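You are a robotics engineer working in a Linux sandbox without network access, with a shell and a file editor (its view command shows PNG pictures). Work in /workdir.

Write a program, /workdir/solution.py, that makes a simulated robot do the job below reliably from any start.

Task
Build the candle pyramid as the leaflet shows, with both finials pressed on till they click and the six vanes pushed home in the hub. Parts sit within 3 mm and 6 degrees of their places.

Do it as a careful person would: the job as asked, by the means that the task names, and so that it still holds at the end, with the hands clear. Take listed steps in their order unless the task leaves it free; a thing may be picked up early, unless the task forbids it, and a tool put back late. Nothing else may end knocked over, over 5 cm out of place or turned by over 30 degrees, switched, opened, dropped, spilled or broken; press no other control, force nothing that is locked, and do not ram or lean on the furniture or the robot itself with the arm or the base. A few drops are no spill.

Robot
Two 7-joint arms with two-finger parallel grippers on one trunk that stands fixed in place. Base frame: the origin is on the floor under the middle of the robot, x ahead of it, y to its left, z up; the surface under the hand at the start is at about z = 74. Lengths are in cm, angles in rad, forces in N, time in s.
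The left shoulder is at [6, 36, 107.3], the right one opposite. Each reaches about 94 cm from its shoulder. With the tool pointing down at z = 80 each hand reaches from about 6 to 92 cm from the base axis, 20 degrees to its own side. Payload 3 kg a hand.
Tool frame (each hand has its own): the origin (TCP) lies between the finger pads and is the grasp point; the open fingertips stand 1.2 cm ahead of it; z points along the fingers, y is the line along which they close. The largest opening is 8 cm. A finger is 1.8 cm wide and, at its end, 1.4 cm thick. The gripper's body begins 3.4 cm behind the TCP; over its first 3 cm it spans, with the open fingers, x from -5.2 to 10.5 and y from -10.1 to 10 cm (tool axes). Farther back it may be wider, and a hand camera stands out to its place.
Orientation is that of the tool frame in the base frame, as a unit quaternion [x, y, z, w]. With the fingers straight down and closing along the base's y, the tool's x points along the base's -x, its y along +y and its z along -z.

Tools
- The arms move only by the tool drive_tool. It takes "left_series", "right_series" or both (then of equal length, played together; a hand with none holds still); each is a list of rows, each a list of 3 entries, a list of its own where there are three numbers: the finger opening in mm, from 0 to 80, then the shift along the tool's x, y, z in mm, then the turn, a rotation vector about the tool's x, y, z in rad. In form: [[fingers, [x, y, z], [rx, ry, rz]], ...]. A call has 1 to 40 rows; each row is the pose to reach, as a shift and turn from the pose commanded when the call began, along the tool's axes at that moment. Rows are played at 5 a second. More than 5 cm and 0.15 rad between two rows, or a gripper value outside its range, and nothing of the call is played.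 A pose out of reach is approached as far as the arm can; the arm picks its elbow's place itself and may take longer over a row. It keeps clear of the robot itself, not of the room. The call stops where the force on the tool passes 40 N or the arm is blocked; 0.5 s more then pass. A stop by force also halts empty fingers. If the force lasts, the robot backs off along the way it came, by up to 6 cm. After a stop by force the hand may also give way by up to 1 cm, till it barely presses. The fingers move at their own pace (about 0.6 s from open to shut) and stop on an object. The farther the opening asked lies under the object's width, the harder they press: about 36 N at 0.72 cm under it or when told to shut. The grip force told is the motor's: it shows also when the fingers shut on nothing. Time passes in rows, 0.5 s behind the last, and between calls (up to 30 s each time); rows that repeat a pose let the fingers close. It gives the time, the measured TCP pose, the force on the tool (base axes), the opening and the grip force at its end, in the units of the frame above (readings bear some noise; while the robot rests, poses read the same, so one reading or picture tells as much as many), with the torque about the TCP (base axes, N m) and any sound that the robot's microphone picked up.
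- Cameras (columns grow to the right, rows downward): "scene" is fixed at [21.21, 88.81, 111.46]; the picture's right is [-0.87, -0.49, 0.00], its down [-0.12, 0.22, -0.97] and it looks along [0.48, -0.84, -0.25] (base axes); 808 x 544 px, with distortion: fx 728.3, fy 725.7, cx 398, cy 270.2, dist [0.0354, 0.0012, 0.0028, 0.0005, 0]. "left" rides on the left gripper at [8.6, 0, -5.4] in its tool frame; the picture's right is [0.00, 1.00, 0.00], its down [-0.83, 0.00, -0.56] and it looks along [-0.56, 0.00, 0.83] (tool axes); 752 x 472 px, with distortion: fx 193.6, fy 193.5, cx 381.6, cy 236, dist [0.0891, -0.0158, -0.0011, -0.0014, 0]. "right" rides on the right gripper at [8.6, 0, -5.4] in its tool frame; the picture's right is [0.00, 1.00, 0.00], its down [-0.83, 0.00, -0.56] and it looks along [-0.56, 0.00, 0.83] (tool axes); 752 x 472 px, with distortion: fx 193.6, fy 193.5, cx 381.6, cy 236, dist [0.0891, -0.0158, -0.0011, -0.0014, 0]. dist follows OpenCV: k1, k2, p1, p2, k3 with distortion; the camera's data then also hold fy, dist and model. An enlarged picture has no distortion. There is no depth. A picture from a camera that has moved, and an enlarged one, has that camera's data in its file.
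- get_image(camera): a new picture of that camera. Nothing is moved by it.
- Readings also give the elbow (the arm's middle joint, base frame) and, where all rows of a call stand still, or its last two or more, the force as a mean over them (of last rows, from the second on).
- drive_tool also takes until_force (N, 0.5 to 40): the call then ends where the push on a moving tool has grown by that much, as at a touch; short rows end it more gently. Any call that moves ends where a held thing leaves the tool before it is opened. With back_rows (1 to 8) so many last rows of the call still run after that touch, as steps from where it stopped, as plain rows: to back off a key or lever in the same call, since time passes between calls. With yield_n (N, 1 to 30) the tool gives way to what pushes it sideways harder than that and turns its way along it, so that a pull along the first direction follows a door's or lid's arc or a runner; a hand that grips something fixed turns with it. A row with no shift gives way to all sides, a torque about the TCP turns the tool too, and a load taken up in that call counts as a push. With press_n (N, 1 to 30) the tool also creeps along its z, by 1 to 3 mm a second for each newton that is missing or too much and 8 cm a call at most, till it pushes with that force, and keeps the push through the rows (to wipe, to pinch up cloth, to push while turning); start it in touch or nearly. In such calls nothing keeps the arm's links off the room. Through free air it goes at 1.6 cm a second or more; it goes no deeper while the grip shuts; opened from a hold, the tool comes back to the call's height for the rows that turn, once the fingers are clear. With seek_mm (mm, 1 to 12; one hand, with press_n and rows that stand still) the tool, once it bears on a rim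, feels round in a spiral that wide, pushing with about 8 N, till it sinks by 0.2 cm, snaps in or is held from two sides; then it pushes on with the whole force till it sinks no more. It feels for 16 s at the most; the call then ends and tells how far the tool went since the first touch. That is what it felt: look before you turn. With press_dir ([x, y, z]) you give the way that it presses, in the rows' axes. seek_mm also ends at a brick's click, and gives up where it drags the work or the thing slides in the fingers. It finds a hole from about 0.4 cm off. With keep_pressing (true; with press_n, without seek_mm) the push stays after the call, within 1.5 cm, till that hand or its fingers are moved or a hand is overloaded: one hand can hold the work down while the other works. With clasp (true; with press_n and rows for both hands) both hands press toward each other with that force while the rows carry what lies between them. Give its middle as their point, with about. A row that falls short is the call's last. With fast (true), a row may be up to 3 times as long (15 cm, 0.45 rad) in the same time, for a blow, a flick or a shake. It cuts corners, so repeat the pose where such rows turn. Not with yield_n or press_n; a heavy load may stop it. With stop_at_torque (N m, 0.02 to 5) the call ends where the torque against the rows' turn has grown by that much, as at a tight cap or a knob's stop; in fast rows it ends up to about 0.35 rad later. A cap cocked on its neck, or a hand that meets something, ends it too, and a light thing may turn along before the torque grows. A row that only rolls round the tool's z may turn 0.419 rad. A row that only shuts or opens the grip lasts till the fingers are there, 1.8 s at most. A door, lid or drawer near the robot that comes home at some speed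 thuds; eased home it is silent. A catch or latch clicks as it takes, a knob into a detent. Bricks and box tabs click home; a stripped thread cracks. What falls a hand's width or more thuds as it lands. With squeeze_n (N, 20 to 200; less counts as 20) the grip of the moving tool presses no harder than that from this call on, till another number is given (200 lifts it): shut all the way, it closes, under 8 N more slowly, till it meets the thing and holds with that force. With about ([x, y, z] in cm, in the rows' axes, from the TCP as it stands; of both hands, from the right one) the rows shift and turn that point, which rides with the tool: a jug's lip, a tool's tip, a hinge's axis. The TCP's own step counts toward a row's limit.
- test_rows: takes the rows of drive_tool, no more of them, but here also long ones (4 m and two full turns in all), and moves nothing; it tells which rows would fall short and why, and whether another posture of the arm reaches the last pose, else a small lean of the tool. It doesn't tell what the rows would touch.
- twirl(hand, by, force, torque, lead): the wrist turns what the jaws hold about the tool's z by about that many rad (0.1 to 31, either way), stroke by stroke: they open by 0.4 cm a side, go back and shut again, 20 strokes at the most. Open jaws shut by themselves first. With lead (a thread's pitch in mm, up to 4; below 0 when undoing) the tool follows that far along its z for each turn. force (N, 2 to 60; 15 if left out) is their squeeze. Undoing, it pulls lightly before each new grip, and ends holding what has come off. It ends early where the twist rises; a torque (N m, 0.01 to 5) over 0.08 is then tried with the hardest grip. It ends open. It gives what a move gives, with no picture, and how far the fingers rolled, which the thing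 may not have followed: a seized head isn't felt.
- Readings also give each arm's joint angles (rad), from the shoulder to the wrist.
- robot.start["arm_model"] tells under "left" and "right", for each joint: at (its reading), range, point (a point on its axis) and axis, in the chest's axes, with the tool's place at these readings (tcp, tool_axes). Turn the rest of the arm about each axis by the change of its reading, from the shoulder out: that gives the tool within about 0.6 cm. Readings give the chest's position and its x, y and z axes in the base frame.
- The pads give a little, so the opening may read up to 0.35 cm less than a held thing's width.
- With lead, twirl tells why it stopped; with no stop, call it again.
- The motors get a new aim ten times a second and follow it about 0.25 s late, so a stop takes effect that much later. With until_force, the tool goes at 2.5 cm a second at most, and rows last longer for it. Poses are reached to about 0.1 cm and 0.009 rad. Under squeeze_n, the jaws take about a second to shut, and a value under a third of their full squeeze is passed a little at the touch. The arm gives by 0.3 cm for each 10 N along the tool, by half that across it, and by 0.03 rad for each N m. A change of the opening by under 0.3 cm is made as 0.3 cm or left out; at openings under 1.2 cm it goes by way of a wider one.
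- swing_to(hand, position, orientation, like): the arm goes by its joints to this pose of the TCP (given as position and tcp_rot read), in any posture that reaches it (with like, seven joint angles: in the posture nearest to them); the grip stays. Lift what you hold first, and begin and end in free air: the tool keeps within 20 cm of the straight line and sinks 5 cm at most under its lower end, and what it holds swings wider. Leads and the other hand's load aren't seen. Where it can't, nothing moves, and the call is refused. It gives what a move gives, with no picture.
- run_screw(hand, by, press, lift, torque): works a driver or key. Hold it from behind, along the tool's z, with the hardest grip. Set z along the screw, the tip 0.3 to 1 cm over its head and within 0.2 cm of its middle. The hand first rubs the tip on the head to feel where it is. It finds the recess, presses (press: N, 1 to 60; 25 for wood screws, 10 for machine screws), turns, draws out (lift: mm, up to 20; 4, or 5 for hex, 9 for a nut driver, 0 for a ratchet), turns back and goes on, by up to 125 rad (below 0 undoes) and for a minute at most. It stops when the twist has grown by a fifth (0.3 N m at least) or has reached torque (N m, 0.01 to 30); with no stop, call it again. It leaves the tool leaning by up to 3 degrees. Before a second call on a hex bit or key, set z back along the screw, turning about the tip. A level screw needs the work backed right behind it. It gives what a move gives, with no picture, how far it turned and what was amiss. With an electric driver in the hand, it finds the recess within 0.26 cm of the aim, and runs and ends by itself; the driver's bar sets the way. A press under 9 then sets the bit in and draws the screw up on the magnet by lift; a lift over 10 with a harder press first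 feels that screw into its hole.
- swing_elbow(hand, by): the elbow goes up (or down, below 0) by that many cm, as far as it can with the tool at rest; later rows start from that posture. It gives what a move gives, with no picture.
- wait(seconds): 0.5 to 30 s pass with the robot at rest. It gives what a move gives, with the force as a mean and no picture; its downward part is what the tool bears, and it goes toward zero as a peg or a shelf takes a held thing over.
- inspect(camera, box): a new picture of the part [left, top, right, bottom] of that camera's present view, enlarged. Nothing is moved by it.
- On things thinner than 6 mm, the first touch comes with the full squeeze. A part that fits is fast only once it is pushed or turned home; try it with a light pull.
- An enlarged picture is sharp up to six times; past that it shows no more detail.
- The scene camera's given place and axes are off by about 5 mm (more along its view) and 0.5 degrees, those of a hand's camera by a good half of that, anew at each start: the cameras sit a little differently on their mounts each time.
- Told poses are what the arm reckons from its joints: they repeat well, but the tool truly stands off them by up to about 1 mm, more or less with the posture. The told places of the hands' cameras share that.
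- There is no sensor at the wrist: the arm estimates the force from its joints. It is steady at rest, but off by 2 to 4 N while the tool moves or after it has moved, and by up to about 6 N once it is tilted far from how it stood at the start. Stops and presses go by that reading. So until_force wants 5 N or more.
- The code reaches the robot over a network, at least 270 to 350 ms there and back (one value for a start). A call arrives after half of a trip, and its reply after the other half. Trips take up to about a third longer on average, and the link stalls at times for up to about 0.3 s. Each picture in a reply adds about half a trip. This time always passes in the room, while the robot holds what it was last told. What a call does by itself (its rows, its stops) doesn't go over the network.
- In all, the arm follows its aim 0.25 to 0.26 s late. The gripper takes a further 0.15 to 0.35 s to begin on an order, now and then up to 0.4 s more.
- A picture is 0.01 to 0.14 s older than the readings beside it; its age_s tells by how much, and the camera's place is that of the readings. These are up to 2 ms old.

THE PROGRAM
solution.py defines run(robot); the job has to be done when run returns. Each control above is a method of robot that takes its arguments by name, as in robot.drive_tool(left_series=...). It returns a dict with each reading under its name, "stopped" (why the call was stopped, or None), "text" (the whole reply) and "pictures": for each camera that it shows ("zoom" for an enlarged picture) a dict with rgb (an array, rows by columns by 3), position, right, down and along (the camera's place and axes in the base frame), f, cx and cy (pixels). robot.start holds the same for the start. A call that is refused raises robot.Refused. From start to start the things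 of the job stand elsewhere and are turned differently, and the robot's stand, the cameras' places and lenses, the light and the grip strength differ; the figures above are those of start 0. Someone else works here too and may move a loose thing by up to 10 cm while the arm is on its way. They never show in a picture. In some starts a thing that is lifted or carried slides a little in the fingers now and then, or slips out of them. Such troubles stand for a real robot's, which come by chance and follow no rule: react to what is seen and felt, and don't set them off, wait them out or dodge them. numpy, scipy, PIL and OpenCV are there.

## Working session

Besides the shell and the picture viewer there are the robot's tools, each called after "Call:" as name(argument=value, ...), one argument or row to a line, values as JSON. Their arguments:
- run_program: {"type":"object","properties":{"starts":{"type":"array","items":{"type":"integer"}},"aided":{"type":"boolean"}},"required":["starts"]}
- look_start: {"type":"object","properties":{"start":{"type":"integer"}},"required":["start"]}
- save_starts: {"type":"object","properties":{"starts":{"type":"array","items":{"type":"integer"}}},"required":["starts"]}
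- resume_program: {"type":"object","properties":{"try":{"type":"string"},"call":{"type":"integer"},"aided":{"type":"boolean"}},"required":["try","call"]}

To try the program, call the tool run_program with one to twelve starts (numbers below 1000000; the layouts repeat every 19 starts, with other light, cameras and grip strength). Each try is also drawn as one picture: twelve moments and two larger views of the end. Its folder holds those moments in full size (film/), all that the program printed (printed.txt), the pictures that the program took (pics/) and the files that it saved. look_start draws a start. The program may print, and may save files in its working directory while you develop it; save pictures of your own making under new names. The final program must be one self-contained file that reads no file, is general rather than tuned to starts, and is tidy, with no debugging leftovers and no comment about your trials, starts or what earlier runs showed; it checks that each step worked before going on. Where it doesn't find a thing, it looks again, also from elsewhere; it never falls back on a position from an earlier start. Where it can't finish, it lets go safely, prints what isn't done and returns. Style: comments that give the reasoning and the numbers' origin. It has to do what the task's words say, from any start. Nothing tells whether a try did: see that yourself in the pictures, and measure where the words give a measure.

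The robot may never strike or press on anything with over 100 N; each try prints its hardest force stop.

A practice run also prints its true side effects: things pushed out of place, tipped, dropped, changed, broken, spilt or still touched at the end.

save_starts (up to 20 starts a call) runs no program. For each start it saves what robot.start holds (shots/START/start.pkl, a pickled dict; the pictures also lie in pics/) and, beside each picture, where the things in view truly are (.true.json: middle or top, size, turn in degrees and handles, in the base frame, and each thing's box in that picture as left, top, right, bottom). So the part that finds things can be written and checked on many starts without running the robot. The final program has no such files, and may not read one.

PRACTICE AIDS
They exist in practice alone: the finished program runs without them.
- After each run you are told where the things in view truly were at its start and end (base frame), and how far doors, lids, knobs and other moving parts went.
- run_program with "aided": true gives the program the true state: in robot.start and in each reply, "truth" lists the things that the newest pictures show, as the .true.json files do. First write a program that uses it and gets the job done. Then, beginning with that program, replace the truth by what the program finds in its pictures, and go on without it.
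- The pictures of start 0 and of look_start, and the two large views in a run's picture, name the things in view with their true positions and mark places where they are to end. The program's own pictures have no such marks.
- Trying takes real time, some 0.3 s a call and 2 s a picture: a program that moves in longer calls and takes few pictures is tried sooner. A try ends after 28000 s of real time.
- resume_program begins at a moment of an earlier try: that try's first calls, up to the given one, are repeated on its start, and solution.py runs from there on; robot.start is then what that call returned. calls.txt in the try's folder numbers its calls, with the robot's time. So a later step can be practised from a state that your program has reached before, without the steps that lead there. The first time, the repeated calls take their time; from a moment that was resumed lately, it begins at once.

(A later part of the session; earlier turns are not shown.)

```bash
cd /workdir; cat /tmp/bash_jobs.1000/f842965369df/rc 2>/dev/null; cat tmp/o1.txt tmp/o2.txt; wc -l src/*; cat build.sh; ps aux | grep python | head
```

```text
0
0 86s [46.  7.] baL6 tuL3 trL13/52 trL11/30 !!tree[61.  9.] caL5/-15 caL4 caL3 caL3 poL4 poL4 !!crossbar[ 83. -24.] fiR5 fiR5 huR5 vaR8 vaR6 vaR6 vaR5 !!vane[ 64. -43.]0 vaR10/-25
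1 63s [52. -1.] baL6 tuL4 trL6/15 trL9 trL7/15 caL4 caL4 caL4 caL6/-15 poL5/-15 poL5/-15 crR8 fiR16/82 fiR7/-15 huR5 vaR8/-25 vaR12/-25 vaR7 vaR6 vaR6 !!vane[ 69. -38.]-60
2 50s [57.  1.] tuL3 trL6/15 trL6/15 trL5/15 caR6 caL4 caL3 caL4 poL4 poL3 crR7 fiR13/-90 !!finial[ 40. -29.] huR5 vaR10/45 !!vane[ 53. -43.]41 !!vane[ 53. -38.]101 vaR5 vaR4 !!vane[ 57. -28.]-79
3 54s [52. -0.] tuL4 trL8/15 trL5/15 trL8/15 caL4 caL4 caL5 caL5 poL4 poL4 crR7 fiR7 fiR7 huR5 vaR5 vaR8 vaR7 vaR5 vaR5 vaR5
4 84s [ 50. -10.] baL7 tuL7/30 trR7/15 trL6/15 trL7/15 caR7/-15 caL5 caL4 caL5 poL6/-15 poL5/15 crR10 fiR13/67 !!finial[ 83. -34.] huR5 vaR7 vaR6 vaR6 vaR5 vaR6 vaR9
5 92s [56.  0.] baL6 tuL3 trL6/15 trL9/15 !!tree[52. 13.] caR6 caL4 caL3 caL4 poL4 poL4 crR7 fiR5 fiL6 huR5 vaR4 vaR5 vaR6 !!vane[ 53. -38.]80 !!vane[ 54. -18.]140 !!vane[ 53. -13.]-160
6 64s [45.  2.] tuL6 trL5/15 trL8/15 trL14/45 caL3 caL3 caL4 caL5/-15 poL4 poL4 crR7 fiR14/82 fiR12/90 huR5 vaR6 vaR9 vaR5 vaR4 vaR5 vaR10/45
7 90s [51. -9.] baR5 tuR8/-45 trL6/15 trL6/15 trL8/15 caL5 caL5 caL7/-15 caL5 poL5/-15 poL6/-15 crR8 !!finial[ 89. -30.] !!finial[ 88. -19.] huR5 vaR7 vaR8 vaR8 vaR6 vaR6 vaR7
8 38s [47.  4.] tuL5/-15 trL5/15 trL7/15 trL7/15 caL3 caL3 caL5/15 caL4 poL4 poL4 !!crossbar[79. -2.] fiR6 !!finial[ 70. -38.] huR4 vaR6 vaR8 vaR7 vaR5 vaR5 !!vane[ 59. -13.]-60
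9 73s [62.  1.] baL6 tuL5/-15 trL7/15 trL6/15 trL8/15 caL4 caL4 caL4 caL7/15 poL5 poL4 !!crossbar[ 77. -33.] fiR7 fiR14/82 huR5 !!vane[ 59. -39.]20 !!vane[ 58. -33.]80 vaR6 vaR5 vaR5 !!vane[ 58. -13.]-40
10 101s [65.  5.] tuL6 trL8/15 trL6/15 !!tree[68. 34.] caL4 caL4 caL6/15 caL5 poL4 poL5 crR8 fiR8 !!finial[85.  4.] huR7 !!vane[ 59. -39.]25 !!vane[ 58. -33.]85 vaR11/45 vaR5 vaR5 !!vane[ 59. -12.]-35
12 66s [48. -5.] baR5 tuL3 trL8/15 !!tree[58. 41.] !!tree[78. 25.] caL4 caL4 caL4 caL6/-15 poL4 poL4 crR7 fiR5 fiR5 huR4 vaR5 vaR8 vaR6 vaR5 vaR5 !!vane[ 59. -43.]-60
13 34s [51.  0.] tuL4 trL7/15 trL6/15 trL6/15 caL4 caL3 caL4 caL6/-15 poL4 poL3 crR8 fiR5 fiR5 huR4 vaR4 vaR5 vaR9 vaR6 vaR4 vaR5
14 63s [ 45. -10.] baL5 tuL6/15 trL6/15 trR7/15 trL9 caL4 caL4 caL6/-15 caL4 poL4 poL5 !!crossbar[ 79. -42.] fiL6 fiR9/-15 huR5 vaR9 vaR5 vaR7 vaR7 vaR5 vaR6
15 38s [44.  3.] baL4 tuL3 trL7/15 trL7/15 trL6/15 caL3 caL3 caL5/-15 caL3 poL3 poL3 !!crossbar[ 70. -40.] fiR6 fiR5 huR4 vaL8 vaR5 vaR5 vaR5 vaR4 vaR5
16 32s [46.  4.] tuL5/-15 trL5/15 trL5/15 trL7/15 caL4 caL3 caL3 caL3 poL4 poL3 !!crossbar[ 72. -27.] fiR5 fiR8/-15 huR4 vaR6 vaR4 vaR5 vaR7 vaR6 vaR5
17 48s [48.  3.] baL5 tuL3 trL6/15 trL7/15 trL6/15 caL5/-15 caL4 caL3 caL3 poL4 poL4 !!crossbar[ 73. -41.] fiR6 !!finial[74. -4.] huR5 vaR6 vaR13 vaR5 vaR5 vaR5 vaR5
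18 44s [44.  5.] baL5 tuL3 trL5/15 trL10/30 trL6/15 caL3 caL3 caL3 caL5/15 poL3 poL3 !!crossbar[ 71. -33.] fiR5 !!finial[ 53. -40.] huR4 vaR8 vaR5 vaR4 vaR4 vaR4 vaR5
   92 src/a_core.py
  158 src/b_shape.py
   83 src/c_parts.py
  164 src/d_view.py
  248 src/e_survey.py
  185 src/f_arm.py
  239 src/g_robot.py
  201 src/h_plan.py
  317 src/i_job.py
 1687 total
cd /workdir
if [ "$1" = final ]; then cat src/*.py | grep -v '^\s*note(' | grep -v 'thing.merit' > solution.py; else cat src/*.py devtail.py $1 > solution.py; fi
python3 -m py_compile solution.py
agent     5568  0.0  0.0   4320  2676 ?        S    00:22   0:00 grep python
```

```bash
cd /workdir; cat src/a_core.py src/b_shape.py src/c_parts.py
```

```text
"""Builds the candle pyramid in the order of its leaflet.

Every part has a measured model. Wide pictures from both hands show roughly where the parts lie;
before each grasp and each insertion the models are fitted to the edges in an enlarged picture.
Grasps are chosen so that the hand reaches, and is clear, both where the part lies and where it goes.
Lengths are in cm, forces in N, angles in degrees unless a name or comment says otherwise.
"""
import itertools

import cv2
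import numpy as np
from scipy import ndimage
from scipy.spatial import cKDTree
from scipy.spatial.transform import Rotation

TABLE = 74.0  # height of the table top, as the task gives it
HANDS = ("left", "right")
OTHER = {"left": "right", "right": "left"}
SIDE = {"left": 1, "right": -1}
X, Y, Z = np.eye(3)


class Trouble(Exception):
    """A step did not go as it should; the text says what was seen or felt."""


# ---------------------------------------------------------------- poses (4 x 4 matrices)

def norm(v):
    return np.linalg.norm(v, axis=-1)


def unit(v):
    v = np.asarray(v, float)
    return v / np.maximum(norm(v), 1e-12)[..., None]


def frame(place=(0, 0, 0), axes=np.eye(3)):
    pose = np.eye(4)
    pose[:3, :3], pose[:3, 3] = axes, place
    return pose


def shift(x=0.0, y=0.0, z=0.0):
    return frame((x, y, z))


def turn(axis, degrees):
    return frame(axes=Rotation.from_rotvec(unit(axis) * np.radians(degrees)).as_matrix())


def inverse(pose):
    return frame(-pose[:3, :3].T @ pose[:3, 3], pose[:3, :3].T)


def apply(pose, points):
    return np.asarray(points, float) @ pose[:3, :3].T + pose[:3, 3]


def motion(six):
    """The pose made of a shift and a rotation vector (rad)."""
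    return frame(six[:3], Rotation.from_rotvec(six[3:]).as_matrix())


def difference(start, end):
    """Shift and rotation vector (rad) from one pose to another, in the first one's axes."""
    step = inverse(start) @ end
    return np.r_[step[:3, 3], Rotation.from_matrix(step[:3, :3]).as_rotvec()]


def angle(a, b):
    return np.degrees(np.arccos(np.clip(unit(a) @ unit(b), -1, 1)))


def bearing(v):
    return np.degrees(np.arctan2(v[1], v[0]))


def swing(a, b):
    """The least turn that takes direction a to direction b."""
    axis = np.cross(a, b)
    if norm(axis) < 1e-9:
        axis = np.cross(a, X if abs(unit(a)[0]) < 0.9 else Y)
    return turn(axis, angle(a, b))


def about(point, pose):
    """The same turn, made about a point."""
    return frame(point) @ pose @ frame(-np.asarray(point, float))


DOWN = turn(Y, 180)  # fingers straight down, closing along y, the camera on the robot's side


# ---------------------------------------------------------------- models of the things

def thinned(points, cell):
    """Indices that keep one point in each cell of a grid."""
    return np.sort(np.unique(np.floor(points / cell).astype(int), axis=0, return_index=True)[1])


class Solid:
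    """A piece given by (station, half-width) along its z: round, or flat if it has a thickness."""

    def __init__(self, outline, place=np.eye(4), thickness=None):
        self.outline, self.place, self.thickness = outline, place, thickness
        self.stations, self.widths = np.array(outline, float).T
        if thickness:
            ring = np.array([(1, 1), (-1, 1), (-1, -1), (1, -1)])
            scale = np.c_[self.widths, np.full(len(outline), thickness / 2)]
        else:
            around = np.linspace(0, 2 * np.pi, 48, endpoint=False)
            ring, scale = np.c_[np.cos(around), np.sin(around)], np.c_[self.widths, self.widths]
        scale = np.vstack([(0, 0), scale, (0, 0)])  # the empty first and last ring close the ends
        height = np.r_[self.stations[0], self.stations, self.stations[-1]]
        rings = np.dstack([scale[:, None] * ring, np.repeat(height[:, None], len(ring), 1)])
        self.low, self.high = rings.min((0, 1)), rings.max((0, 1))
        self.rings = apply(place, rings)
        beside = np.roll(self.rings, -1, 1)
        self.normals = unit(np.cross(beside[1:] - self.rings[:-1], self.rings[1:] - beside[:-1]))

    def edges(self):
        """Ends of all the mesh's edges, with the normals of the two faces that meet in each."""
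        rings, normals = self.rings, self.normals
        across = rings[1:-1], np.roll(rings, -1, 1)[1:-1], normals[:-1], normals[1:]
        along = rings[1:-2], rings[2:-1], np.roll(normals, 1, 1)[1:-1], normals[1:-1]
        return [np.vstack([a.reshape(-1, 3), b.reshape(-1, 3)]) for a, b in zip(across, along)]

    def skin(self, spacing):
        """Points all over the surface, and their normals."""
        points, normals = [], []
        for first, second, normal in zip(self.rings[:-1], self.rings[1:], self.normals):
            length = norm(second - first).max()
            for ring in np.linspace(first, second, int(length / spacing) + 2):
                side = np.roll(ring, -1, 0) - ring
                for share in np.linspace(0, 1, int(norm(side).max() / spacing) + 1, endpoint=False):
                    points.append(ring + share * side)
                    normals.append(normal)
        return np.vstack(points), np.vstack(normals)

    def holds(self, points, margin=0.0):
        """Which points (in the piece's own axes) lie inside it, grown by the margin."""
        x, y, z = np.moveaxis(points, -1, 0)
        inside = (z > self.stations[0] - margin) & (z < self.stations[-1] + margin)
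        width = np.interp(z, self.stations, self.widths) + margin
        if self.thickness:
            return inside & (abs(x) < width) & (abs(y) < self.thickness / 2 + margin)
        return inside & (np.hypot(x, y) < width)

    def hides(self, points, eye):
        """Which points the piece hides from the eye (both in the model's axes)."""
        back = inverse(self.place)
        points, ray = apply(back, points), apply(back, eye) - apply(back, points)
        ray[ray == 0] = 1e-9
        a, b = (self.low - points) / ray, (self.high - points) / ray
        enter, leave = np.minimum(a, b).max(1).clip(0), np.maximum(a, b).min(1).clip(None, 1)
        hidden = enter < leave
        steps = np.linspace(enter[hidden], leave[hidden], 40, axis=1)[..., None]
        hidden[hidden] = self.holds(points[hidden, None] + steps * ray[hidden, None], -0.03).any(1)
        return hidden


def slab(outline, bottom, top, y=0.0):
    """A flat piece that lies along x."""
    return Solid(outline, frame((0, y, (bottom + top) / 2), np.c_[Y, Z, X]), top - bottom)


def block(length, width, height, x=0.0):
    return slab([(x - length / 2, width / 2), (x + length / 2, width / 2)], 0, height)


def circle(centre, radius):
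    """The rim of a hole that opens upward, as (corners, normal)."""
    around = np.linspace(0, 2 * np.pi, 25)[:, None]
    return centre + radius * (np.cos(around) * X + np.sin(around) * Y), Z


class Model:
    """Solids and marks (lines on their faces) of one kind of thing."""

    def __init__(self, name, colour, solids, marks=(), spacing=0.1, period=0):
        self.name, self.colour, self.solids, self.marks = name, colour, solids, marks
        self.spacing = spacing
        self.period = period  # it looks the same again after this turn about z; 0: after any
        self.round = not any(solid.thickness for solid in solids)
        edges = [solid.edges() for solid in solids]
        edges += [[line[:-1], line[1:]] + [np.tile(normal, (len(line) - 1, 1))] * 2
                  for line, normal in marks]
        start, end, left, right = (np.vstack(column) for column in zip(*edges))
        mark = np.arange(len(start)) >= sum(len(e[0]) for e in edges[:len(solids)])
        counts = np.ceil(norm(end - start) / spacing).astype(int)
        edge = np.repeat(np.arange(len(start)), counts)
        share = np.concatenate([(np.arange(n) + 0.5) / n for n in counts if n])
        self.points = start[edge] + share[:, None] * (end - start)[edge]
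        self.tangents, self.mark = unit(end - start)[edge], mark[edge]
        self.left, self.right = left[edge], right[edge]
        # Faces that meet at over 45 degrees differ enough in shade to show a line between them.
        self.crease = (self.left * self.right).sum(1) < 0.7
        if solids:
            skin, normals = (np.vstack(c) for c in zip(*(s.skin(2 * spacing) for s in solids)))
            keep = thinned(skin, 3 * spacing)
            self.skin, self.normals = skin[keep], normals[keep]
            self.middle = (skin.min(0) + skin.max(0)) / 2
            self.radius = norm(skin - self.middle).max()

    def holds(self, points, margin=0.0):
        return np.any([s.holds(apply(inverse(s.place), points), margin) for s in self.solids], 0)

    def lines(self, eye):
        """Indices of the edge points that can show from the eye: outline, creases and marks."""
        sight = unit(eye - self.points)
        left, right = (self.left * sight).sum(1), (self.right * sight).sum(1)
        return np.flatnonzero((left * right < 0) | (left > 0) & self.crease | (left > 0.2) & self.mark)


class Thing:
    """A model at a pose in the base frame."""

    def __init__(self, model, pose):
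        self.model, self.pose = model, pose
        self.seat = None  # the thing it has been fitted to

    @property
    def middle(self):
        return apply(self.pose, self.model.middle)

    @property
    def skin(self):
        return apply(self.pose, self.model.skin)

    def hides(self, points, eye):
        ray = unit(points - eye)
        offset = self.middle - eye
        hidden = norm(np.cross(ray, offset)) < self.model.radius
        if hidden.any():
            back = inverse(self.pose)
            local = apply(back, points[hidden])
            hidden[hidden] = np.any([s.hides(local, apply(back, eye)) for s in self.model.solids], 0)
        return hidden



def united(thing, riders):
    """A thing and those fitted to it, as one."""
    model, back = thing.model, inverse(thing.pose)
    if riders:
        solids = [Solid(s.outline, back @ rider.pose @ s.place, s.thickness)
                  for rider in riders for s in rider.model.solids]
        model = Model(model.name, model.colour, model.solids + solids, model.marks, model.spacing, 360)
    return Thing(model, thing.pose)

def slot_rim(slot):
    """The mouth of a slot, 1.05 by 0.35, on the hub's round side."""
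    corners = [(0, 0.525 * u, 0.175 * v) for u, v in
               ((1, 1), (0, 1), (-1, 1), (-1, -1), (0, -1), (1, -1), (1, 1))]
    rim = apply(slot, corners)
    outward = slot[:3, 0]
    return rim + outward * (HUB_RADIUS - norm(rim[:, :2]))[:, None], outward


# All sizes were measured by fitting these outlines to close pictures from several sides.
# A model's origin is under its lowest point, and its z points up as it stands in the pyramid.
CUPS = [turn(Z, a)[:3, 0] * 7.4 for a in (50, 130, 230, 310)]
POST_HOLES = [7 * X, -7 * X]
TREE_HOLES = [turn(Z, a)[:3, 0] * 3.35 for a in (0, 120, 240)]
HUB_RADIUS = 2.7
SLOTS = [turn(Z, a) @ shift(HUB_RADIUS, 0, 1.3) @ turn(Y, -8) @ turn(X, 30)  # x leads out of the mouth
         for a in range(0, 360, 60)]

BASE = Model(
    "base", "brown",
    [Solid([(0.6, 9.2), (0.95, 9.55), (1.8, 9.55), (2.4, 9.2)]), Solid([(2.4, 0.95), (2.9, 0.95)])]
    + [Solid([(2.4, 1.04), (3.64, 1.04), (3.76, 1.15), (3.8, 1.15)], frame(cup)) for cup in CUPS],
    [circle(cup + 3.8 * Z, 0.87) for cup in CUPS] + [circle(2.79 * Z, 0.31)]
    + [circle(hole + 2.28 * Z, 0.41) for hole in POST_HOLES], spacing=0.16, period=180)
TURNTABLE = Model(
    "turntable", "pale",
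    [Solid([(0, 0.19), (0.15, 0.3), (1.6, 0.3), (1.6, 0.9), (1.9, 0.9)]),
     Solid([(1.9, 4.8), (2.08, 5), (2.72, 5), (2.9, 4.8)]),
     Solid([(2.9, 0.61), (7.7, 0.61), (8.25, 0.3), (16.55, 0.3), (16.7, 0.19)])],
    [circle(hole + 2.78 * Z, 0.41) for hole in TREE_HOLES], period=120)
TREE = Model("tree", "green", [Solid([
    (0, 0.22), (0.22, 0.4), (0.68, 0.4), (0.68, 0.7), (1.1, 0.7), (1.29, 1.19), (2.3, 1.14),
    (2.79, 0.64), (2.99, 0.95), (3.39, 0.82), (3.97, 0.49), (4.17, 0.7), (4.66, 0.68),
    (5.26, 0.43), (5.6, 0.08)])])
CANDLE = Model("candle", "red", [Solid([(0, 0.57), (0.15, 0.69), (5.15, 0.69), (5.8, 0.3)])])
POST = Model("post", "pale", [Solid([
    (0, 0.27), (0.16, 0.4), (1.3, 0.4), (1.3, 0.85), (2.16, 0.85), (2.59, 0.55), (3.33, 0.71),
    (4.33, 0.91), (6.03, 0.75), (9.12, 0.52), (9.55, 0.72), (9.81, 0.8), (10.06, 0.74),
    (10.52, 0.54), (11.12, 0.8), (11.8, 0.8), (11.8, 0.4), (13.86, 0.4), (14.1, 0.22)])])
CROSSBAR = Model(
    "crossbar", "brown",
    [slab([(-8.3, 0.37), (-7.98, 0.88), (-7.4, 1.08), (7.4, 1.08), (7.98, 0.88), (8.3, 0.37)], 0, 1.35)],
    [circle(hole + 1.23 * Z, 0.42) for hole in POST_HOLES] + [circle(1.23 * Z, 0.34)], period=180)
FINIAL = Model("finial", "pale", [Solid([(0, 0.79), (0.26, 0.88), (1.19, 0.87), (2.02, 0.1)])])
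HUB = Model(
    "hub", "brown",
    [Solid([(0, 2.5), (0.2, HUB_RADIUS), (2.2, HUB_RADIUS), (2.4, 2.4), (2.6, 0.8), (3, 0.02)])],
    [slot_rim(slot) for slot in SLOTS], period=60)
VANE = Model("vane", "pale", [slab(  # the origin is at the tip of its tang
    [(0, 0.34), (0.25, 0.49), (2, 0.49), (4, 1.34), (7.8, 1.44), (8.6, 1.1), (9, 0.39)],
    -0.145, 0.145)], period=360)

# What the parts come on, and the leaflet on its prop: the hands have to keep clear of these.
CANDLE_RACK = Model("candle rack", "pale", [block(9.5, 22, 2)], spacing=0.2, period=180)
POST_RACK = Model("post rack", "pale", [block(4.5, 26, 2.75)], spacing=0.2, period=180)
RAILS = Model("vane rails", "pale",
              [block(0.8, 30, 1.2, -2), block(0.8, 30, 1.2, 2), block(3.2, 30, 0.3)],
              spacing=0.15, period=180)
LEAFLET = Model("leaflet", "white", [Solid([(0, 13.8), (26.6, 0.1)], thickness=42)], spacing=0.4,
                period=180)

FIXTURES = {CANDLE_RACK: CANDLE, POST_RACK: POST, RAILS: VANE, LEAFLET: None}  # and what each bears
KIT = {BASE: 1, TURNTABLE: 1, POST: 2, VANE: 6, CROSSBAR: 1, HUB: 1, TREE: 3, CANDLE: 4, FINIAL: 2}

# Tilts (about y) in which each part comes to rest, and the heights of what it may stand on:
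# the table, the bottom of a rack's hole or the rails.
RESTS = {
    TURNTABLE: [(0, 0), (22, 0), (0, 1.2), (22, 0.8), (109, 0)],
    TREE: [(0, 0), (103, 0)],
    CANDLE: [(0, 0.8), (0, 0), (90, 0)],
    POST: [(0, 1.5), (0, 0), (90, 0)],
    FINIAL: [(0, 0), (90, 0), (133, 0)],
    HUB: [(0, 0), (90, 0), (180, 0)],
    VANE: [(0, 1.2), (0, 0), (14, 0), (-14, 0)],
}


def resting(model, tilt, floor=0.0):
    """The pose of a model at rest at the origin of the table."""
    pose = turn(Y, tilt)
    lowest = 0 if tilt == 0 and model is not VANE else apply(pose, model.points)[:, 2].min()
    return shift(z=TABLE + floor - lowest) @ pose
```

```bash
cd /workdir; cat src/d_view.py src/e_survey.py
```

```text
# ---------------------------------------------------------------- fitting models to pictures

class View:
    """An undistorted picture and the pose of the camera that took it."""

    def __init__(self, picture, pose):
        self.rgb, self.pose, self.eye = np.asarray(picture["rgb"]), pose, pose[:3, 3]
        self.f, self.centre = picture["f"], np.array([picture["cx"], picture["cy"]], float)
        self.height, self.width = self.rgb.shape[:2]
        self.blind = np.zeros((self.height, self.width), bool)  # where the robot is in the way
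        # The root evens out contrast between light and shade; the blur takes the grain away.
        self.tones = cv2.GaussianBlur(np.sqrt(self.rgb.astype(np.float32) / 255), (0, 0), 0.8)

    def project(self, points):
        local = (points - self.eye) @ self.pose[:3, :3]
        depth = np.maximum(local[..., 2], 1e-3)
        return self.centre + self.f * local[..., :2] / depth[..., None], depth

    def cells(self, pixels):
        """Row and column indices of pixels, and which of them are in plain view."""
        u, v = np.moveaxis(np.round(pixels).clip(-1, 1e4).astype(int), -1, 0)
        index = v.clip(0, self.height - 1), u.clip(0, self.width - 1)
        inside = (u > 1) & (u < self.width - 2) & (v > 1) & (v < self.height - 2)
        return index, inside & ~self.blind[index]

    def across(self, points, tangents):
        """Directions in the picture that stand square on these edges."""
        along = self.project(points + 0.01 * tangents)[0] - self.project(points)[0]
        return unit(along)[..., ::-1] * (1, -1)

    def lines(self, thing, others):
        """Indices of those edge points of a thing that nothing hides, a few pixels apart."""
        model = thing.model
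        shown = model.lines(apply(inverse(thing.pose), self.eye))
        pixels, _ = self.project(apply(thing.pose, model.points[shown]))
        seen = self.cells(pixels)[1]
        shown = shown[seen][thinned(pixels[seen], 2.5)]
        shown = shown[::len(shown) // 700 + 1]
        for other in [thing] * bool(model.solids) + [o for o in others if o is not thing]:
            # A mark may lie a little under its face, so it is tested from 0.3 cm above.
            raised = model.points[shown] + 0.3 * model.left[shown] * model.mark[shown, None]
            shown = shown[~other.hides(apply(thing.pose, raised), self.eye)]
        return shown

    def match(self, thing, reach, others):
        """Looks for the thing's edges, up to reach (cm) across where its pose puts them.

        Gives the model's points, the normals and the pixels found, and how clear each edge was.
        """
        model, shown = thing.model, self.lines(thing, others)
        if not len(shown):
            return np.zeros((0, 3)), np.zeros((0, 2)), np.zeros((0, 2)), np.zeros(0)
        points = apply(thing.pose, model.points[shown])
        pixels, depth = self.project(points)
        normals = self.across(points, model.tangents[shown] @ thing.pose[:3, :3].T)
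        along = normals[:, ::-1] * (-1, 1)
        span = max(reach * self.f / np.median(depth), 2.0)
        step = max(0.5, span / 40)
        offsets = step * np.arange(-int(span / step) - 3, int(span / step) + 4)
        strip = 0
        for aside in (-1.2, 0, 1.2):  # a mean along the edge tells it from grain
            grid = ((pixels + aside * along)[:, None] + offsets[:, None] * normals[:, None])
            grid = grid.astype(np.float32)
            strip = strip + cv2.remap(self.tones, grid[..., 0], grid[..., 1], cv2.INTER_CUBIC,
                                      borderMode=cv2.BORDER_REPLICATE) / 3
        slope = norm(strip[:, 4:] - strip[:, :-4])
        before, peak, after = slope[:, :-2], slope[:, 1:-1], slope[:, 2:]
        offsets = offsets[3:-3]
        merit = peak * ((peak >= before) & (peak > after)) * np.exp(-(offsets / span) ** 2)
        rows, best = np.arange(len(shown)), merit.argmax(1)
        before, peak, after = before[rows, best], peak[rows, best], after[rows, best]
        between = 0.5 * (before - after) / np.minimum(before - 2 * peak + after, -1e-6)
        found = pixels + (offsets[best] + step * between.clip(-1, 1))[:, None] * normals
        # Grain makes slopes of about 0.01; an edge of 0.06 is beyond doubt.
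        clarity = ((peak - 0.015) / 0.045).clip(0, 1) * (merit[rows, best] > 0)
        return model.points[shown], normals, found, clarity * self.cells(found)[1]


def fit(thing, views, spread, reach, others=(), pivot=None):
    """Moves a thing till its edges lie on those of the views; gives the share of them that do.

    spread says how far the present pose may be off along and about (degrees) the axes of pivot,
    which by default are the base frame's, at the thing's origin.
    """
    pivot = frame(thing.pose[:3, 3]) if pivot is None else pivot
    local, before = inverse(pivot) @ thing.pose, thing.pose
    prior = 1 / np.r_[spread[:3], np.radians(spread[3:])] ** 2
    total, share = np.zeros(6), 0.0
    for span in np.r_[np.geomspace(reach, 0.06, 3 + int(5 * reach)), 0.06]:
        matches = [view.match(thing, span, others) for view in views]
        clarity = np.concatenate([m[3] for m in matches])
        if clarity.sum() < 12:
            return 0.0
        for _ in range(4):
            misses, slopes, grains = [], [], []
            for view, (points, normals, found, _) in zip(views, matches):
                points = apply(thing.pose, points)
                pixels, depth = view.project(points)
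                misses.append(((found - pixels) * normals).sum(1) * depth / view.f)
                across = np.c_[normals, -((pixels - view.centre) * normals).sum(1) / view.f]
                across = across @ view.pose[:3, :3].T @ pivot[:3, :3]
                slopes.append(np.c_[across, np.cross(apply(inverse(pivot), points) - total[:3], across)])
                grains.append(np.hypot(0.6 * depth / view.f, 0.015))  # of the picture and the model
            miss, slope, grain = np.concatenate(misses), np.vstack(slopes), np.concatenate(grains)
            scale = np.maximum(grain, span / 3)
            weight = clarity / (1 + (miss / scale) ** 2) ** 2 / scale ** 2
            weight *= min(1, 60 / clarity.sum())  # neighbours on an edge err alike
            normal = slope.T @ (weight[:, None] * slope) + np.diag(prior)
            change = np.linalg.solve(normal, slope.T @ (weight * miss) - prior * total)
            spun = Rotation.from_rotvec(change[3:]) * Rotation.from_rotvec(total[3:])
            total = np.r_[total[:3] + change[:3], spun.as_rotvec()]
            thing.pose = pivot @ motion(total) @ local
        share = np.mean((clarity > 0.2) & (abs(miss) < 1.7 * grain))
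    if not thing.model.period:  # its turn about its own axis does not show, so it stays as it was
        thing.pose = frame(thing.pose[:3, 3], (swing(before[:3, 2], thing.pose[:3, 2]) @ before)[:3, :3])
    return share


def scan(thing, views, poses, step, others=(), marks=False):
    """Gives a thing the one of these poses, about step (cm) apart, that has most edge under it."""
    model, poses = thing.model, np.array(poses)
    turns = poses[:, :3, :3].transpose(0, 2, 1)
    score = -1e-3 * norm(poses[:, :3, 3] - thing.pose[:3, 3])
    for view in views:
        shown = np.flatnonzero(model.mark) if marks else view.lines(thing, others)
        shown = shown[::len(shown) // 150 + 1]
        if not len(shown):
            continue
        points = model.points[shown] @ turns + poses[:, None, :3, 3]
        pixels, depth = view.project(points)
        normals = view.across(points, model.tangents[shown] @ turns)
        blur = max(0.5 * step * view.f / np.median(depth), 0.7)
        soft = cv2.GaussianBlur(view.tones, (0, 0), min(blur, 20))
        ahead, seen = view.cells(pixels + 1.5 * blur * normals)
        behind, seen_too = view.cells(pixels - 1.5 * blur * normals)
        if marks:
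            seen &= (model.left[shown] @ turns * unit(view.eye - points)).sum(-1) > 0.2
        contrast = norm(soft[ahead] - soft[behind]).clip(0, 0.15) - 0.03
        score = score + (contrast * (seen & seen_too)).mean(1)
    thing.pose = poses[score.argmax()]


def slide(thing, views, reach, step, others=(), pivot=np.eye(4)):
    """Tries a grid of shifts, up to reach along each axis of pivot."""
    grid = itertools.product(*(step * np.arange(-int(r / step), int(r / step) + 1) for r in reach))
    scan(thing, views, [frame(pivot[:3, :3] @ g) @ thing.pose for g in grid], step, others)


def lean(thing, views, reach, centre, others=()):
    """Tries leaning a long thing about a point, by up to reach degrees to all sides."""
    length = norm(thing.skin - centre).max()
    steps = np.arange(-np.radians(reach), np.radians(reach), 0.5 / length)
    leans = [np.r_[0, 0, 0, thing.pose[:3, :2] @ pair] for pair in itertools.product(steps, steps)]
    scan(thing, views, [about(centre, motion(six)) @ thing.pose for six in leans], 0.5, others)


def spin(thing, views):
    """Finds how a round thing is turned about its axis, from its holes, cups or slots."""
    model = thing.model
    step = 0.15 / norm(model.points[model.mark, :2]).max()
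    turns = np.arange(-model.period / 2, model.period / 2, np.degrees(step))
    scan(thing, views, [thing.pose @ turn(Z, a) for a in turns], 0.15, marks=True)


# ---------------------------------------------------------------- finding things in wide pictures

# Colours as (log red/green, log blue/green), less those of the table in the same camera, which
# takes the cast of light and camera away. Each runs along a line from glare to shade.
COLOURS = {
    "table": [(-0.05, 0.06), (0.04, -0.05)],
    "white": [(0.11, -0.14), (0.14, -0.21)],
    "pale": [(0.18, -0.31), (0.33, -0.57)],
    "brown": [(0.37, -0.29), (0.6, -0.58)],
    "green": [(-0.17, -0.32), (-0.42, -0.55)],
    "red": [(0.85, -0.45), (1.45, -0.33)],
}
MUTE = len(COLOURS)  # a pixel that has no vote


def chroma(view):
    logs = np.log(cv2.GaussianBlur(view.rgb.astype(np.float32), (0, 0), 0.6) + 6)
    return logs[..., [0, 2]] - logs[..., [1]]


def table_chroma(views):
    """The table's colour: it fills most of the plane in front of the robot, and is the bluest."""
    plane = np.array(list(itertools.product(range(38, 90), range(-50, 50), [TABLE])), float)
    samples = []
    for view in views:
        index, seen = view.cells(view.project(plane)[0])
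        samples.append(chroma(view)[index][seen])
    samples = np.vstack(samples)
    return np.median(samples[samples[:, 1] > np.percentile(samples[:, 1], 40)], 0)


def classify(view, table):
    """For each pixel, the number of the nearest colour."""
    tint, distances = chroma(view) - np.float32(table), []
    for start, end in np.float32(list(COLOURS.values())):
        share = ((tint - start) @ (end - start) / norm(end - start) ** 2).clip(0, 1)
        distances.append(norm(tint - start - share[..., None] * (end - start)))
    return np.where(view.blind, MUTE, np.argmin(distances, 0)).astype(np.uint8)


def silhouette(view, points, size):
    """The pixels covered by balls of this radius (cm) about the points."""
    mask = np.zeros((view.height, view.width), np.uint8)
    pixels, depth = view.project(points)
    radii = size * view.f / depth + 1
    shown = (depth > 1) & (abs(pixels - view.centre).max(1) < view.width)
    for (u, v), radius in zip(np.round(pixels[shown]).astype(int).tolist(), radii[shown]):
        cv2.circle(mask, (u, v), round(radius), 1, -1)
    return mask > 0


class Votes:
    """Tells for each cell of the space over the table what share of the views show a colour there."""

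    CELL = 0.5
    CORNER = np.array([20, -70, TABLE + 0.15])
    SHAPE = (192, 280, 32)

    def __init__(self, views):
        self.views, self.pixels = views, []
        cells = (np.indices(self.SHAPE).reshape(3, -1).T * self.CELL + self.CORNER).astype(np.float32)
        for view in views:
            view.known = np.zeros_like(view.blind)
            (row, column), seen = view.cells(view.project(cells)[0])
            self.pixels.append(np.where(seen, row * view.width + column, -1).astype(np.int32))
        self.over_table = np.ones(self.SHAPE[:2] + (1,), bool)
        top = self.share("table")[..., 0] > 0.5
        xs, ys = (np.flatnonzero(n > 0.2 * n.max()) for n in (top.sum(1), top.sum(0)))
        self.table = np.array([(xs[0], ys[0]), (xs[-1], ys[-1])]) * self.CELL + self.CORNER[:2]
        self.over_table[:] = False
        self.over_table[xs[0]:xs[-1] + 1, ys[0]:ys[-1] + 1] = True

    def share(self, colour):
        """A cell needs three views to be placed in depth: two count for less, and one is no vote."""
        number = list(COLOURS).index(colour)
        ayes, votes = np.zeros((2, len(self.pixels[0])), np.uint8)
        for view, pixels in zip(self.views, self.pixels):
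            shown = np.where(view.known & (view.colours == number), MUTE, view.colours)
            shown = np.append(shown, MUTE).astype(np.uint8)[pixels]
            ayes += shown == number
            votes += shown != MUTE
        ayes, votes = ayes.reshape(self.SHAPE), votes.reshape(self.SHAPE)
        return np.where(self.over_table & (votes > 1), ayes / np.float32(3).clip(votes), np.nan)

    def claim(self, thing):
        """Marks the pixels that a known thing accounts for: they speak for no other."""
        for view in self.views:
            own = view.colours == list(COLOURS).index(thing.model.colour)
            if thing.model is LEAFLET:  # its print has all the colours of the parts
                own = view.colours != list(COLOURS).index("table")
            view.known |= own & silhouette(view, thing.skin, 2.2 * thing.model.spacing)

    def guesses(self, share, model, rest, near):
        """Likely poses of a resting model, best first: its colour inside it and not round it."""
        inside, outside = (apply(rest, p) - self.CORNER * Z for p in template(model, rest))
        centre = inside[norm(inside - np.median(inside, 0)).argmin()]
        layer = int(np.clip(round(centre[2] / self.CELL), 0, self.SHAPE[2] - 1))
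        spots = np.argwhere(ndimage.binary_dilation(share[..., layer] > 0.55, iterations=round(min(model.radius, 6))))
        if near is not None:
            spots = spots[norm(spots * self.CELL + self.CORNER[:2] - near[:2]) < model.radius]
        if not len(spots):
            return []
        spots, found = spots[thinned(spots, 1 + int(model.radius / 12))], []
        upright = abs(rest[2, 2]) > 0.999
        step = min(np.degrees(0.7 / norm((inside - centre)[:, :2]).max()), 20)
        turns = np.arange(0, model.period if upright else 360, step)
        if model is LEAFLET:
            turns = np.arange(-20, 20, step)  # it faces the robot
        for yaw in [0] if upright and model.round else turns:
            pose = turn(Z, yaw) @ frame(-centre * (1, 1, 0))
            score = self.mean(share, spots, apply(pose, inside), 0)
            best = np.flatnonzero(score > 0.5)
            score = score[best] - self.mean(share, spots[best], apply(pose, outside), 1)
            order = np.argsort(-score)[:(score > 0.25).sum()]
            for i in order[thinned(spots[best[order]], 4)][:25] if len(order) else ():
                place = spots[best[i]] * self.CELL + self.CORNER[:2]
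                found.append((score[i], shift(*place) @ pose @ rest))
        poses = [pose for _, pose in sorted(found, key=lambda guess: -guess[0])]
        return [p for p in poses if (np.diff([self.table[0], apply(p, model.middle)[:2], self.table[1]], axis=0) > 0).all()]

    def mean(self, share, spots, points, doubt):
        """The mean share at the points about each spot; where under half vote, doubt fills in."""
        cells = np.round(points / self.CELL).astype(int)
        x, y = ((spots[:, [i]] + cells[:, i]).clip(0, self.SHAPE[i] - 1) for i in (0, 1))
        votes = share[x, y, cells[:, 2].clip(0, self.SHAPE[2] - 1)]
        known = (~np.isnan(votes)).sum(1)
        lacking = (0.5 * len(points) - known).clip(0)
        return (np.nansum(votes, 1) + doubt * lacking) / (known + lacking)


def template(model, rest):
    """Points just inside a resting model's own colour, and points 0.8 cm beside it."""
    skin, normals = model.skin, model.normals
    height, rise = apply(rest, skin)[:, 2] - TABLE, normals @ rest[2, :3]
    low = height < Votes.CELL * Votes.SHAPE[2]
    if model is TURNTABLE:
        low &= skin[:, 2] < 3  # the spindle is seen against the disc, so it tells nothing
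    if model is LEAFLET:
        low &= (height < 1.5) & (skin[:, 0] < -8)  # only its foot is seen against the table
    inside = (skin - 0.2 * normals)[low & ((rise > -0.5) | (model is LEAFLET))]
    beside = unit(normals - rise[:, None] * rest[2, :3])
    outside = (skin + 0.8 * beside)[low & (abs(rise) < 0.6)]
    outside = outside[~model.holds(outside, 0.5)]
    return [points[::len(points) // 90 + 1] for points in (inside, outside)]


def agreement(thing, views):
    """The share of a thing's surface that has its colour; nil if known things account for that."""
    model, right, new = thing.model, [], 0
    points = apply(thing.pose, model.skin - 0.1 * model.normals)
    normals = model.normals @ thing.pose[:3, :3].T
    for view in views:
        index, seen = view.cells(view.project(points)[0])
        seen &= (normals * unit(view.eye - points)).sum(1) > 0.3
        same = view.colours[index] == list(COLOURS).index(model.colour)
        right += list(same[seen & (same | ~view.known[index])])  # others may stand in front of it
        new += (seen & same & ~view.known[index]).sum()
    return np.mean(right) if new > (0.04 if model in FIXTURES else 0.2) * len(right) else 0.0


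def looseness(thing):
    """How far the pose of a loose thing may differ from the rest that it was taken to have."""
    if abs(thing.pose[2, 2]) < 0.9995 or thing.model in (TURNTABLE, VANE):
        return 1, 1, 0.5, 8, 8, 10
    return 1, 1, 0.5 if thing.model in (CANDLE, POST) else 0.03, 0.5, 0.5, 10


def alike(model, a, b):
    """Whether two poses of a model are within reach of the same fit."""
    axis = 2 if model.round else 0
    turned = angle(a[:3, axis], b[:3, axis])
    if not model.round and model.period == 180:
        turned = min(turned, 180 - turned)
    return turned < 25 and norm(apply(a, model.middle) - apply(b, model.middle)) < 1 + model.radius / 6


def overlap(a, b):
    """Whether much of one thing lies in another (a candle in its rack has a fifth in it)."""
    if norm(a.middle - b.middle) > a.model.radius + b.model.radius:
        return False
    return b.model.holds(apply(inverse(b.pose), a.skin)).mean() > (0.06 if a.model is b.model else 0.35)


def merit(thing, votes, things, itself=None):
    """Fits a guess, and tells how well edges and colour bear it out: over 0.7 is beyond doubt."""
    model, others = thing.model, [other for other in things if other is not itself]
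    views = [view for view in votes.views if view.cells(view.project(thing.middle)[0])[1]]
    views = sorted(views, key=lambda view: norm(view.eye - thing.middle))[:5]
    if not views:
        return 0.0
    reach = (2, 5, 0) if model in FIXTURES else (1, 1, 0)
    slide(thing, views, reach, 0.33, others, turn(Z, bearing(thing.pose[:3, 0])))
    if model is TURNTABLE:
        lean(thing, views, 24, apply(thing.pose, 2.4 * Z), others)
    if model.round and model.period:
        spin(thing, views)
    return fit(thing, views, looseness(thing), 0.6, others) * agreement(thing, views) ** 0.5


def squared(thing):
    """The pose of a thing that stands about level, made exactly so: the fit tells height less well."""
    for tilt, floor in RESTS.get(thing.model, [(0, 0)]):
        rest = turn(Z, bearing(thing.pose[:3, 0])) @ resting(thing.model, tilt, floor)
        offset = thing.middle - apply(rest, thing.model.middle)
        if not tilt and angle(thing.pose[:3, 2], Z) < 6 and abs(offset[2]) < 0.65:
            return shift(*offset[:2]) @ rest
    return thing.pose


def find(votes, model, count, things, near=None):
    """Adds up to count more of a model to things, trying its usual rests first."""
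    share, sure, unsure = votes.share(model.colour), [], []
    for rest in RESTS.get(model, [(0, 0)]):
        tried = []
        for pose in votes.guesses(share, model, resting(model, *rest), near) if len(sure) < count else ():
            thing = Thing(model, pose)
            if len(sure) == count or len(tried) > 6 + 3 * count:
                break
            if any(alike(model, pose, other) for other in tried) or any(
                    model.holds(apply(inverse(other.pose), thing.middle), 1.2) for other in sure):
                continue
            tried.append(pose)
            thing.merit = score = merit(thing, votes, things)
            if score > 0.7 and not any(overlap(thing, other) for other in things + sure):
                sure.append(thing)
            elif score > 0.42 or model in FIXTURES:
                unsure.append((score, thing))
    for _, thing in sorted(unsure, key=lambda pair: -pair[0]):
        if len(sure) < count and not any(overlap(thing, other) for other in things + sure):
            sure.append(thing)
    for thing in sure:
        thing.pose = squared(thing)
        things.append(thing)
        votes.claim(thing)


def find_all(votes, things):
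    """Looks for whatever is not yet among the things; the easiest to tell come first."""
    for thing in things:
        votes.claim(thing)
    for model in (LEAFLET, BASE, CANDLE, TREE, CROSSBAR, HUB, POST, CANDLE_RACK, POST_RACK, TURNTABLE,
                  VANE, RAILS, FINIAL):
        lacking = KIT.get(model, 1) - sum(thing.model is model for thing in things)
        borne = [thing.middle for thing in things if thing.model is FIXTURES.get(model)]
        if lacking:
            find(votes, model, lacking, things, np.median(borne, 0) if borne else None)
```

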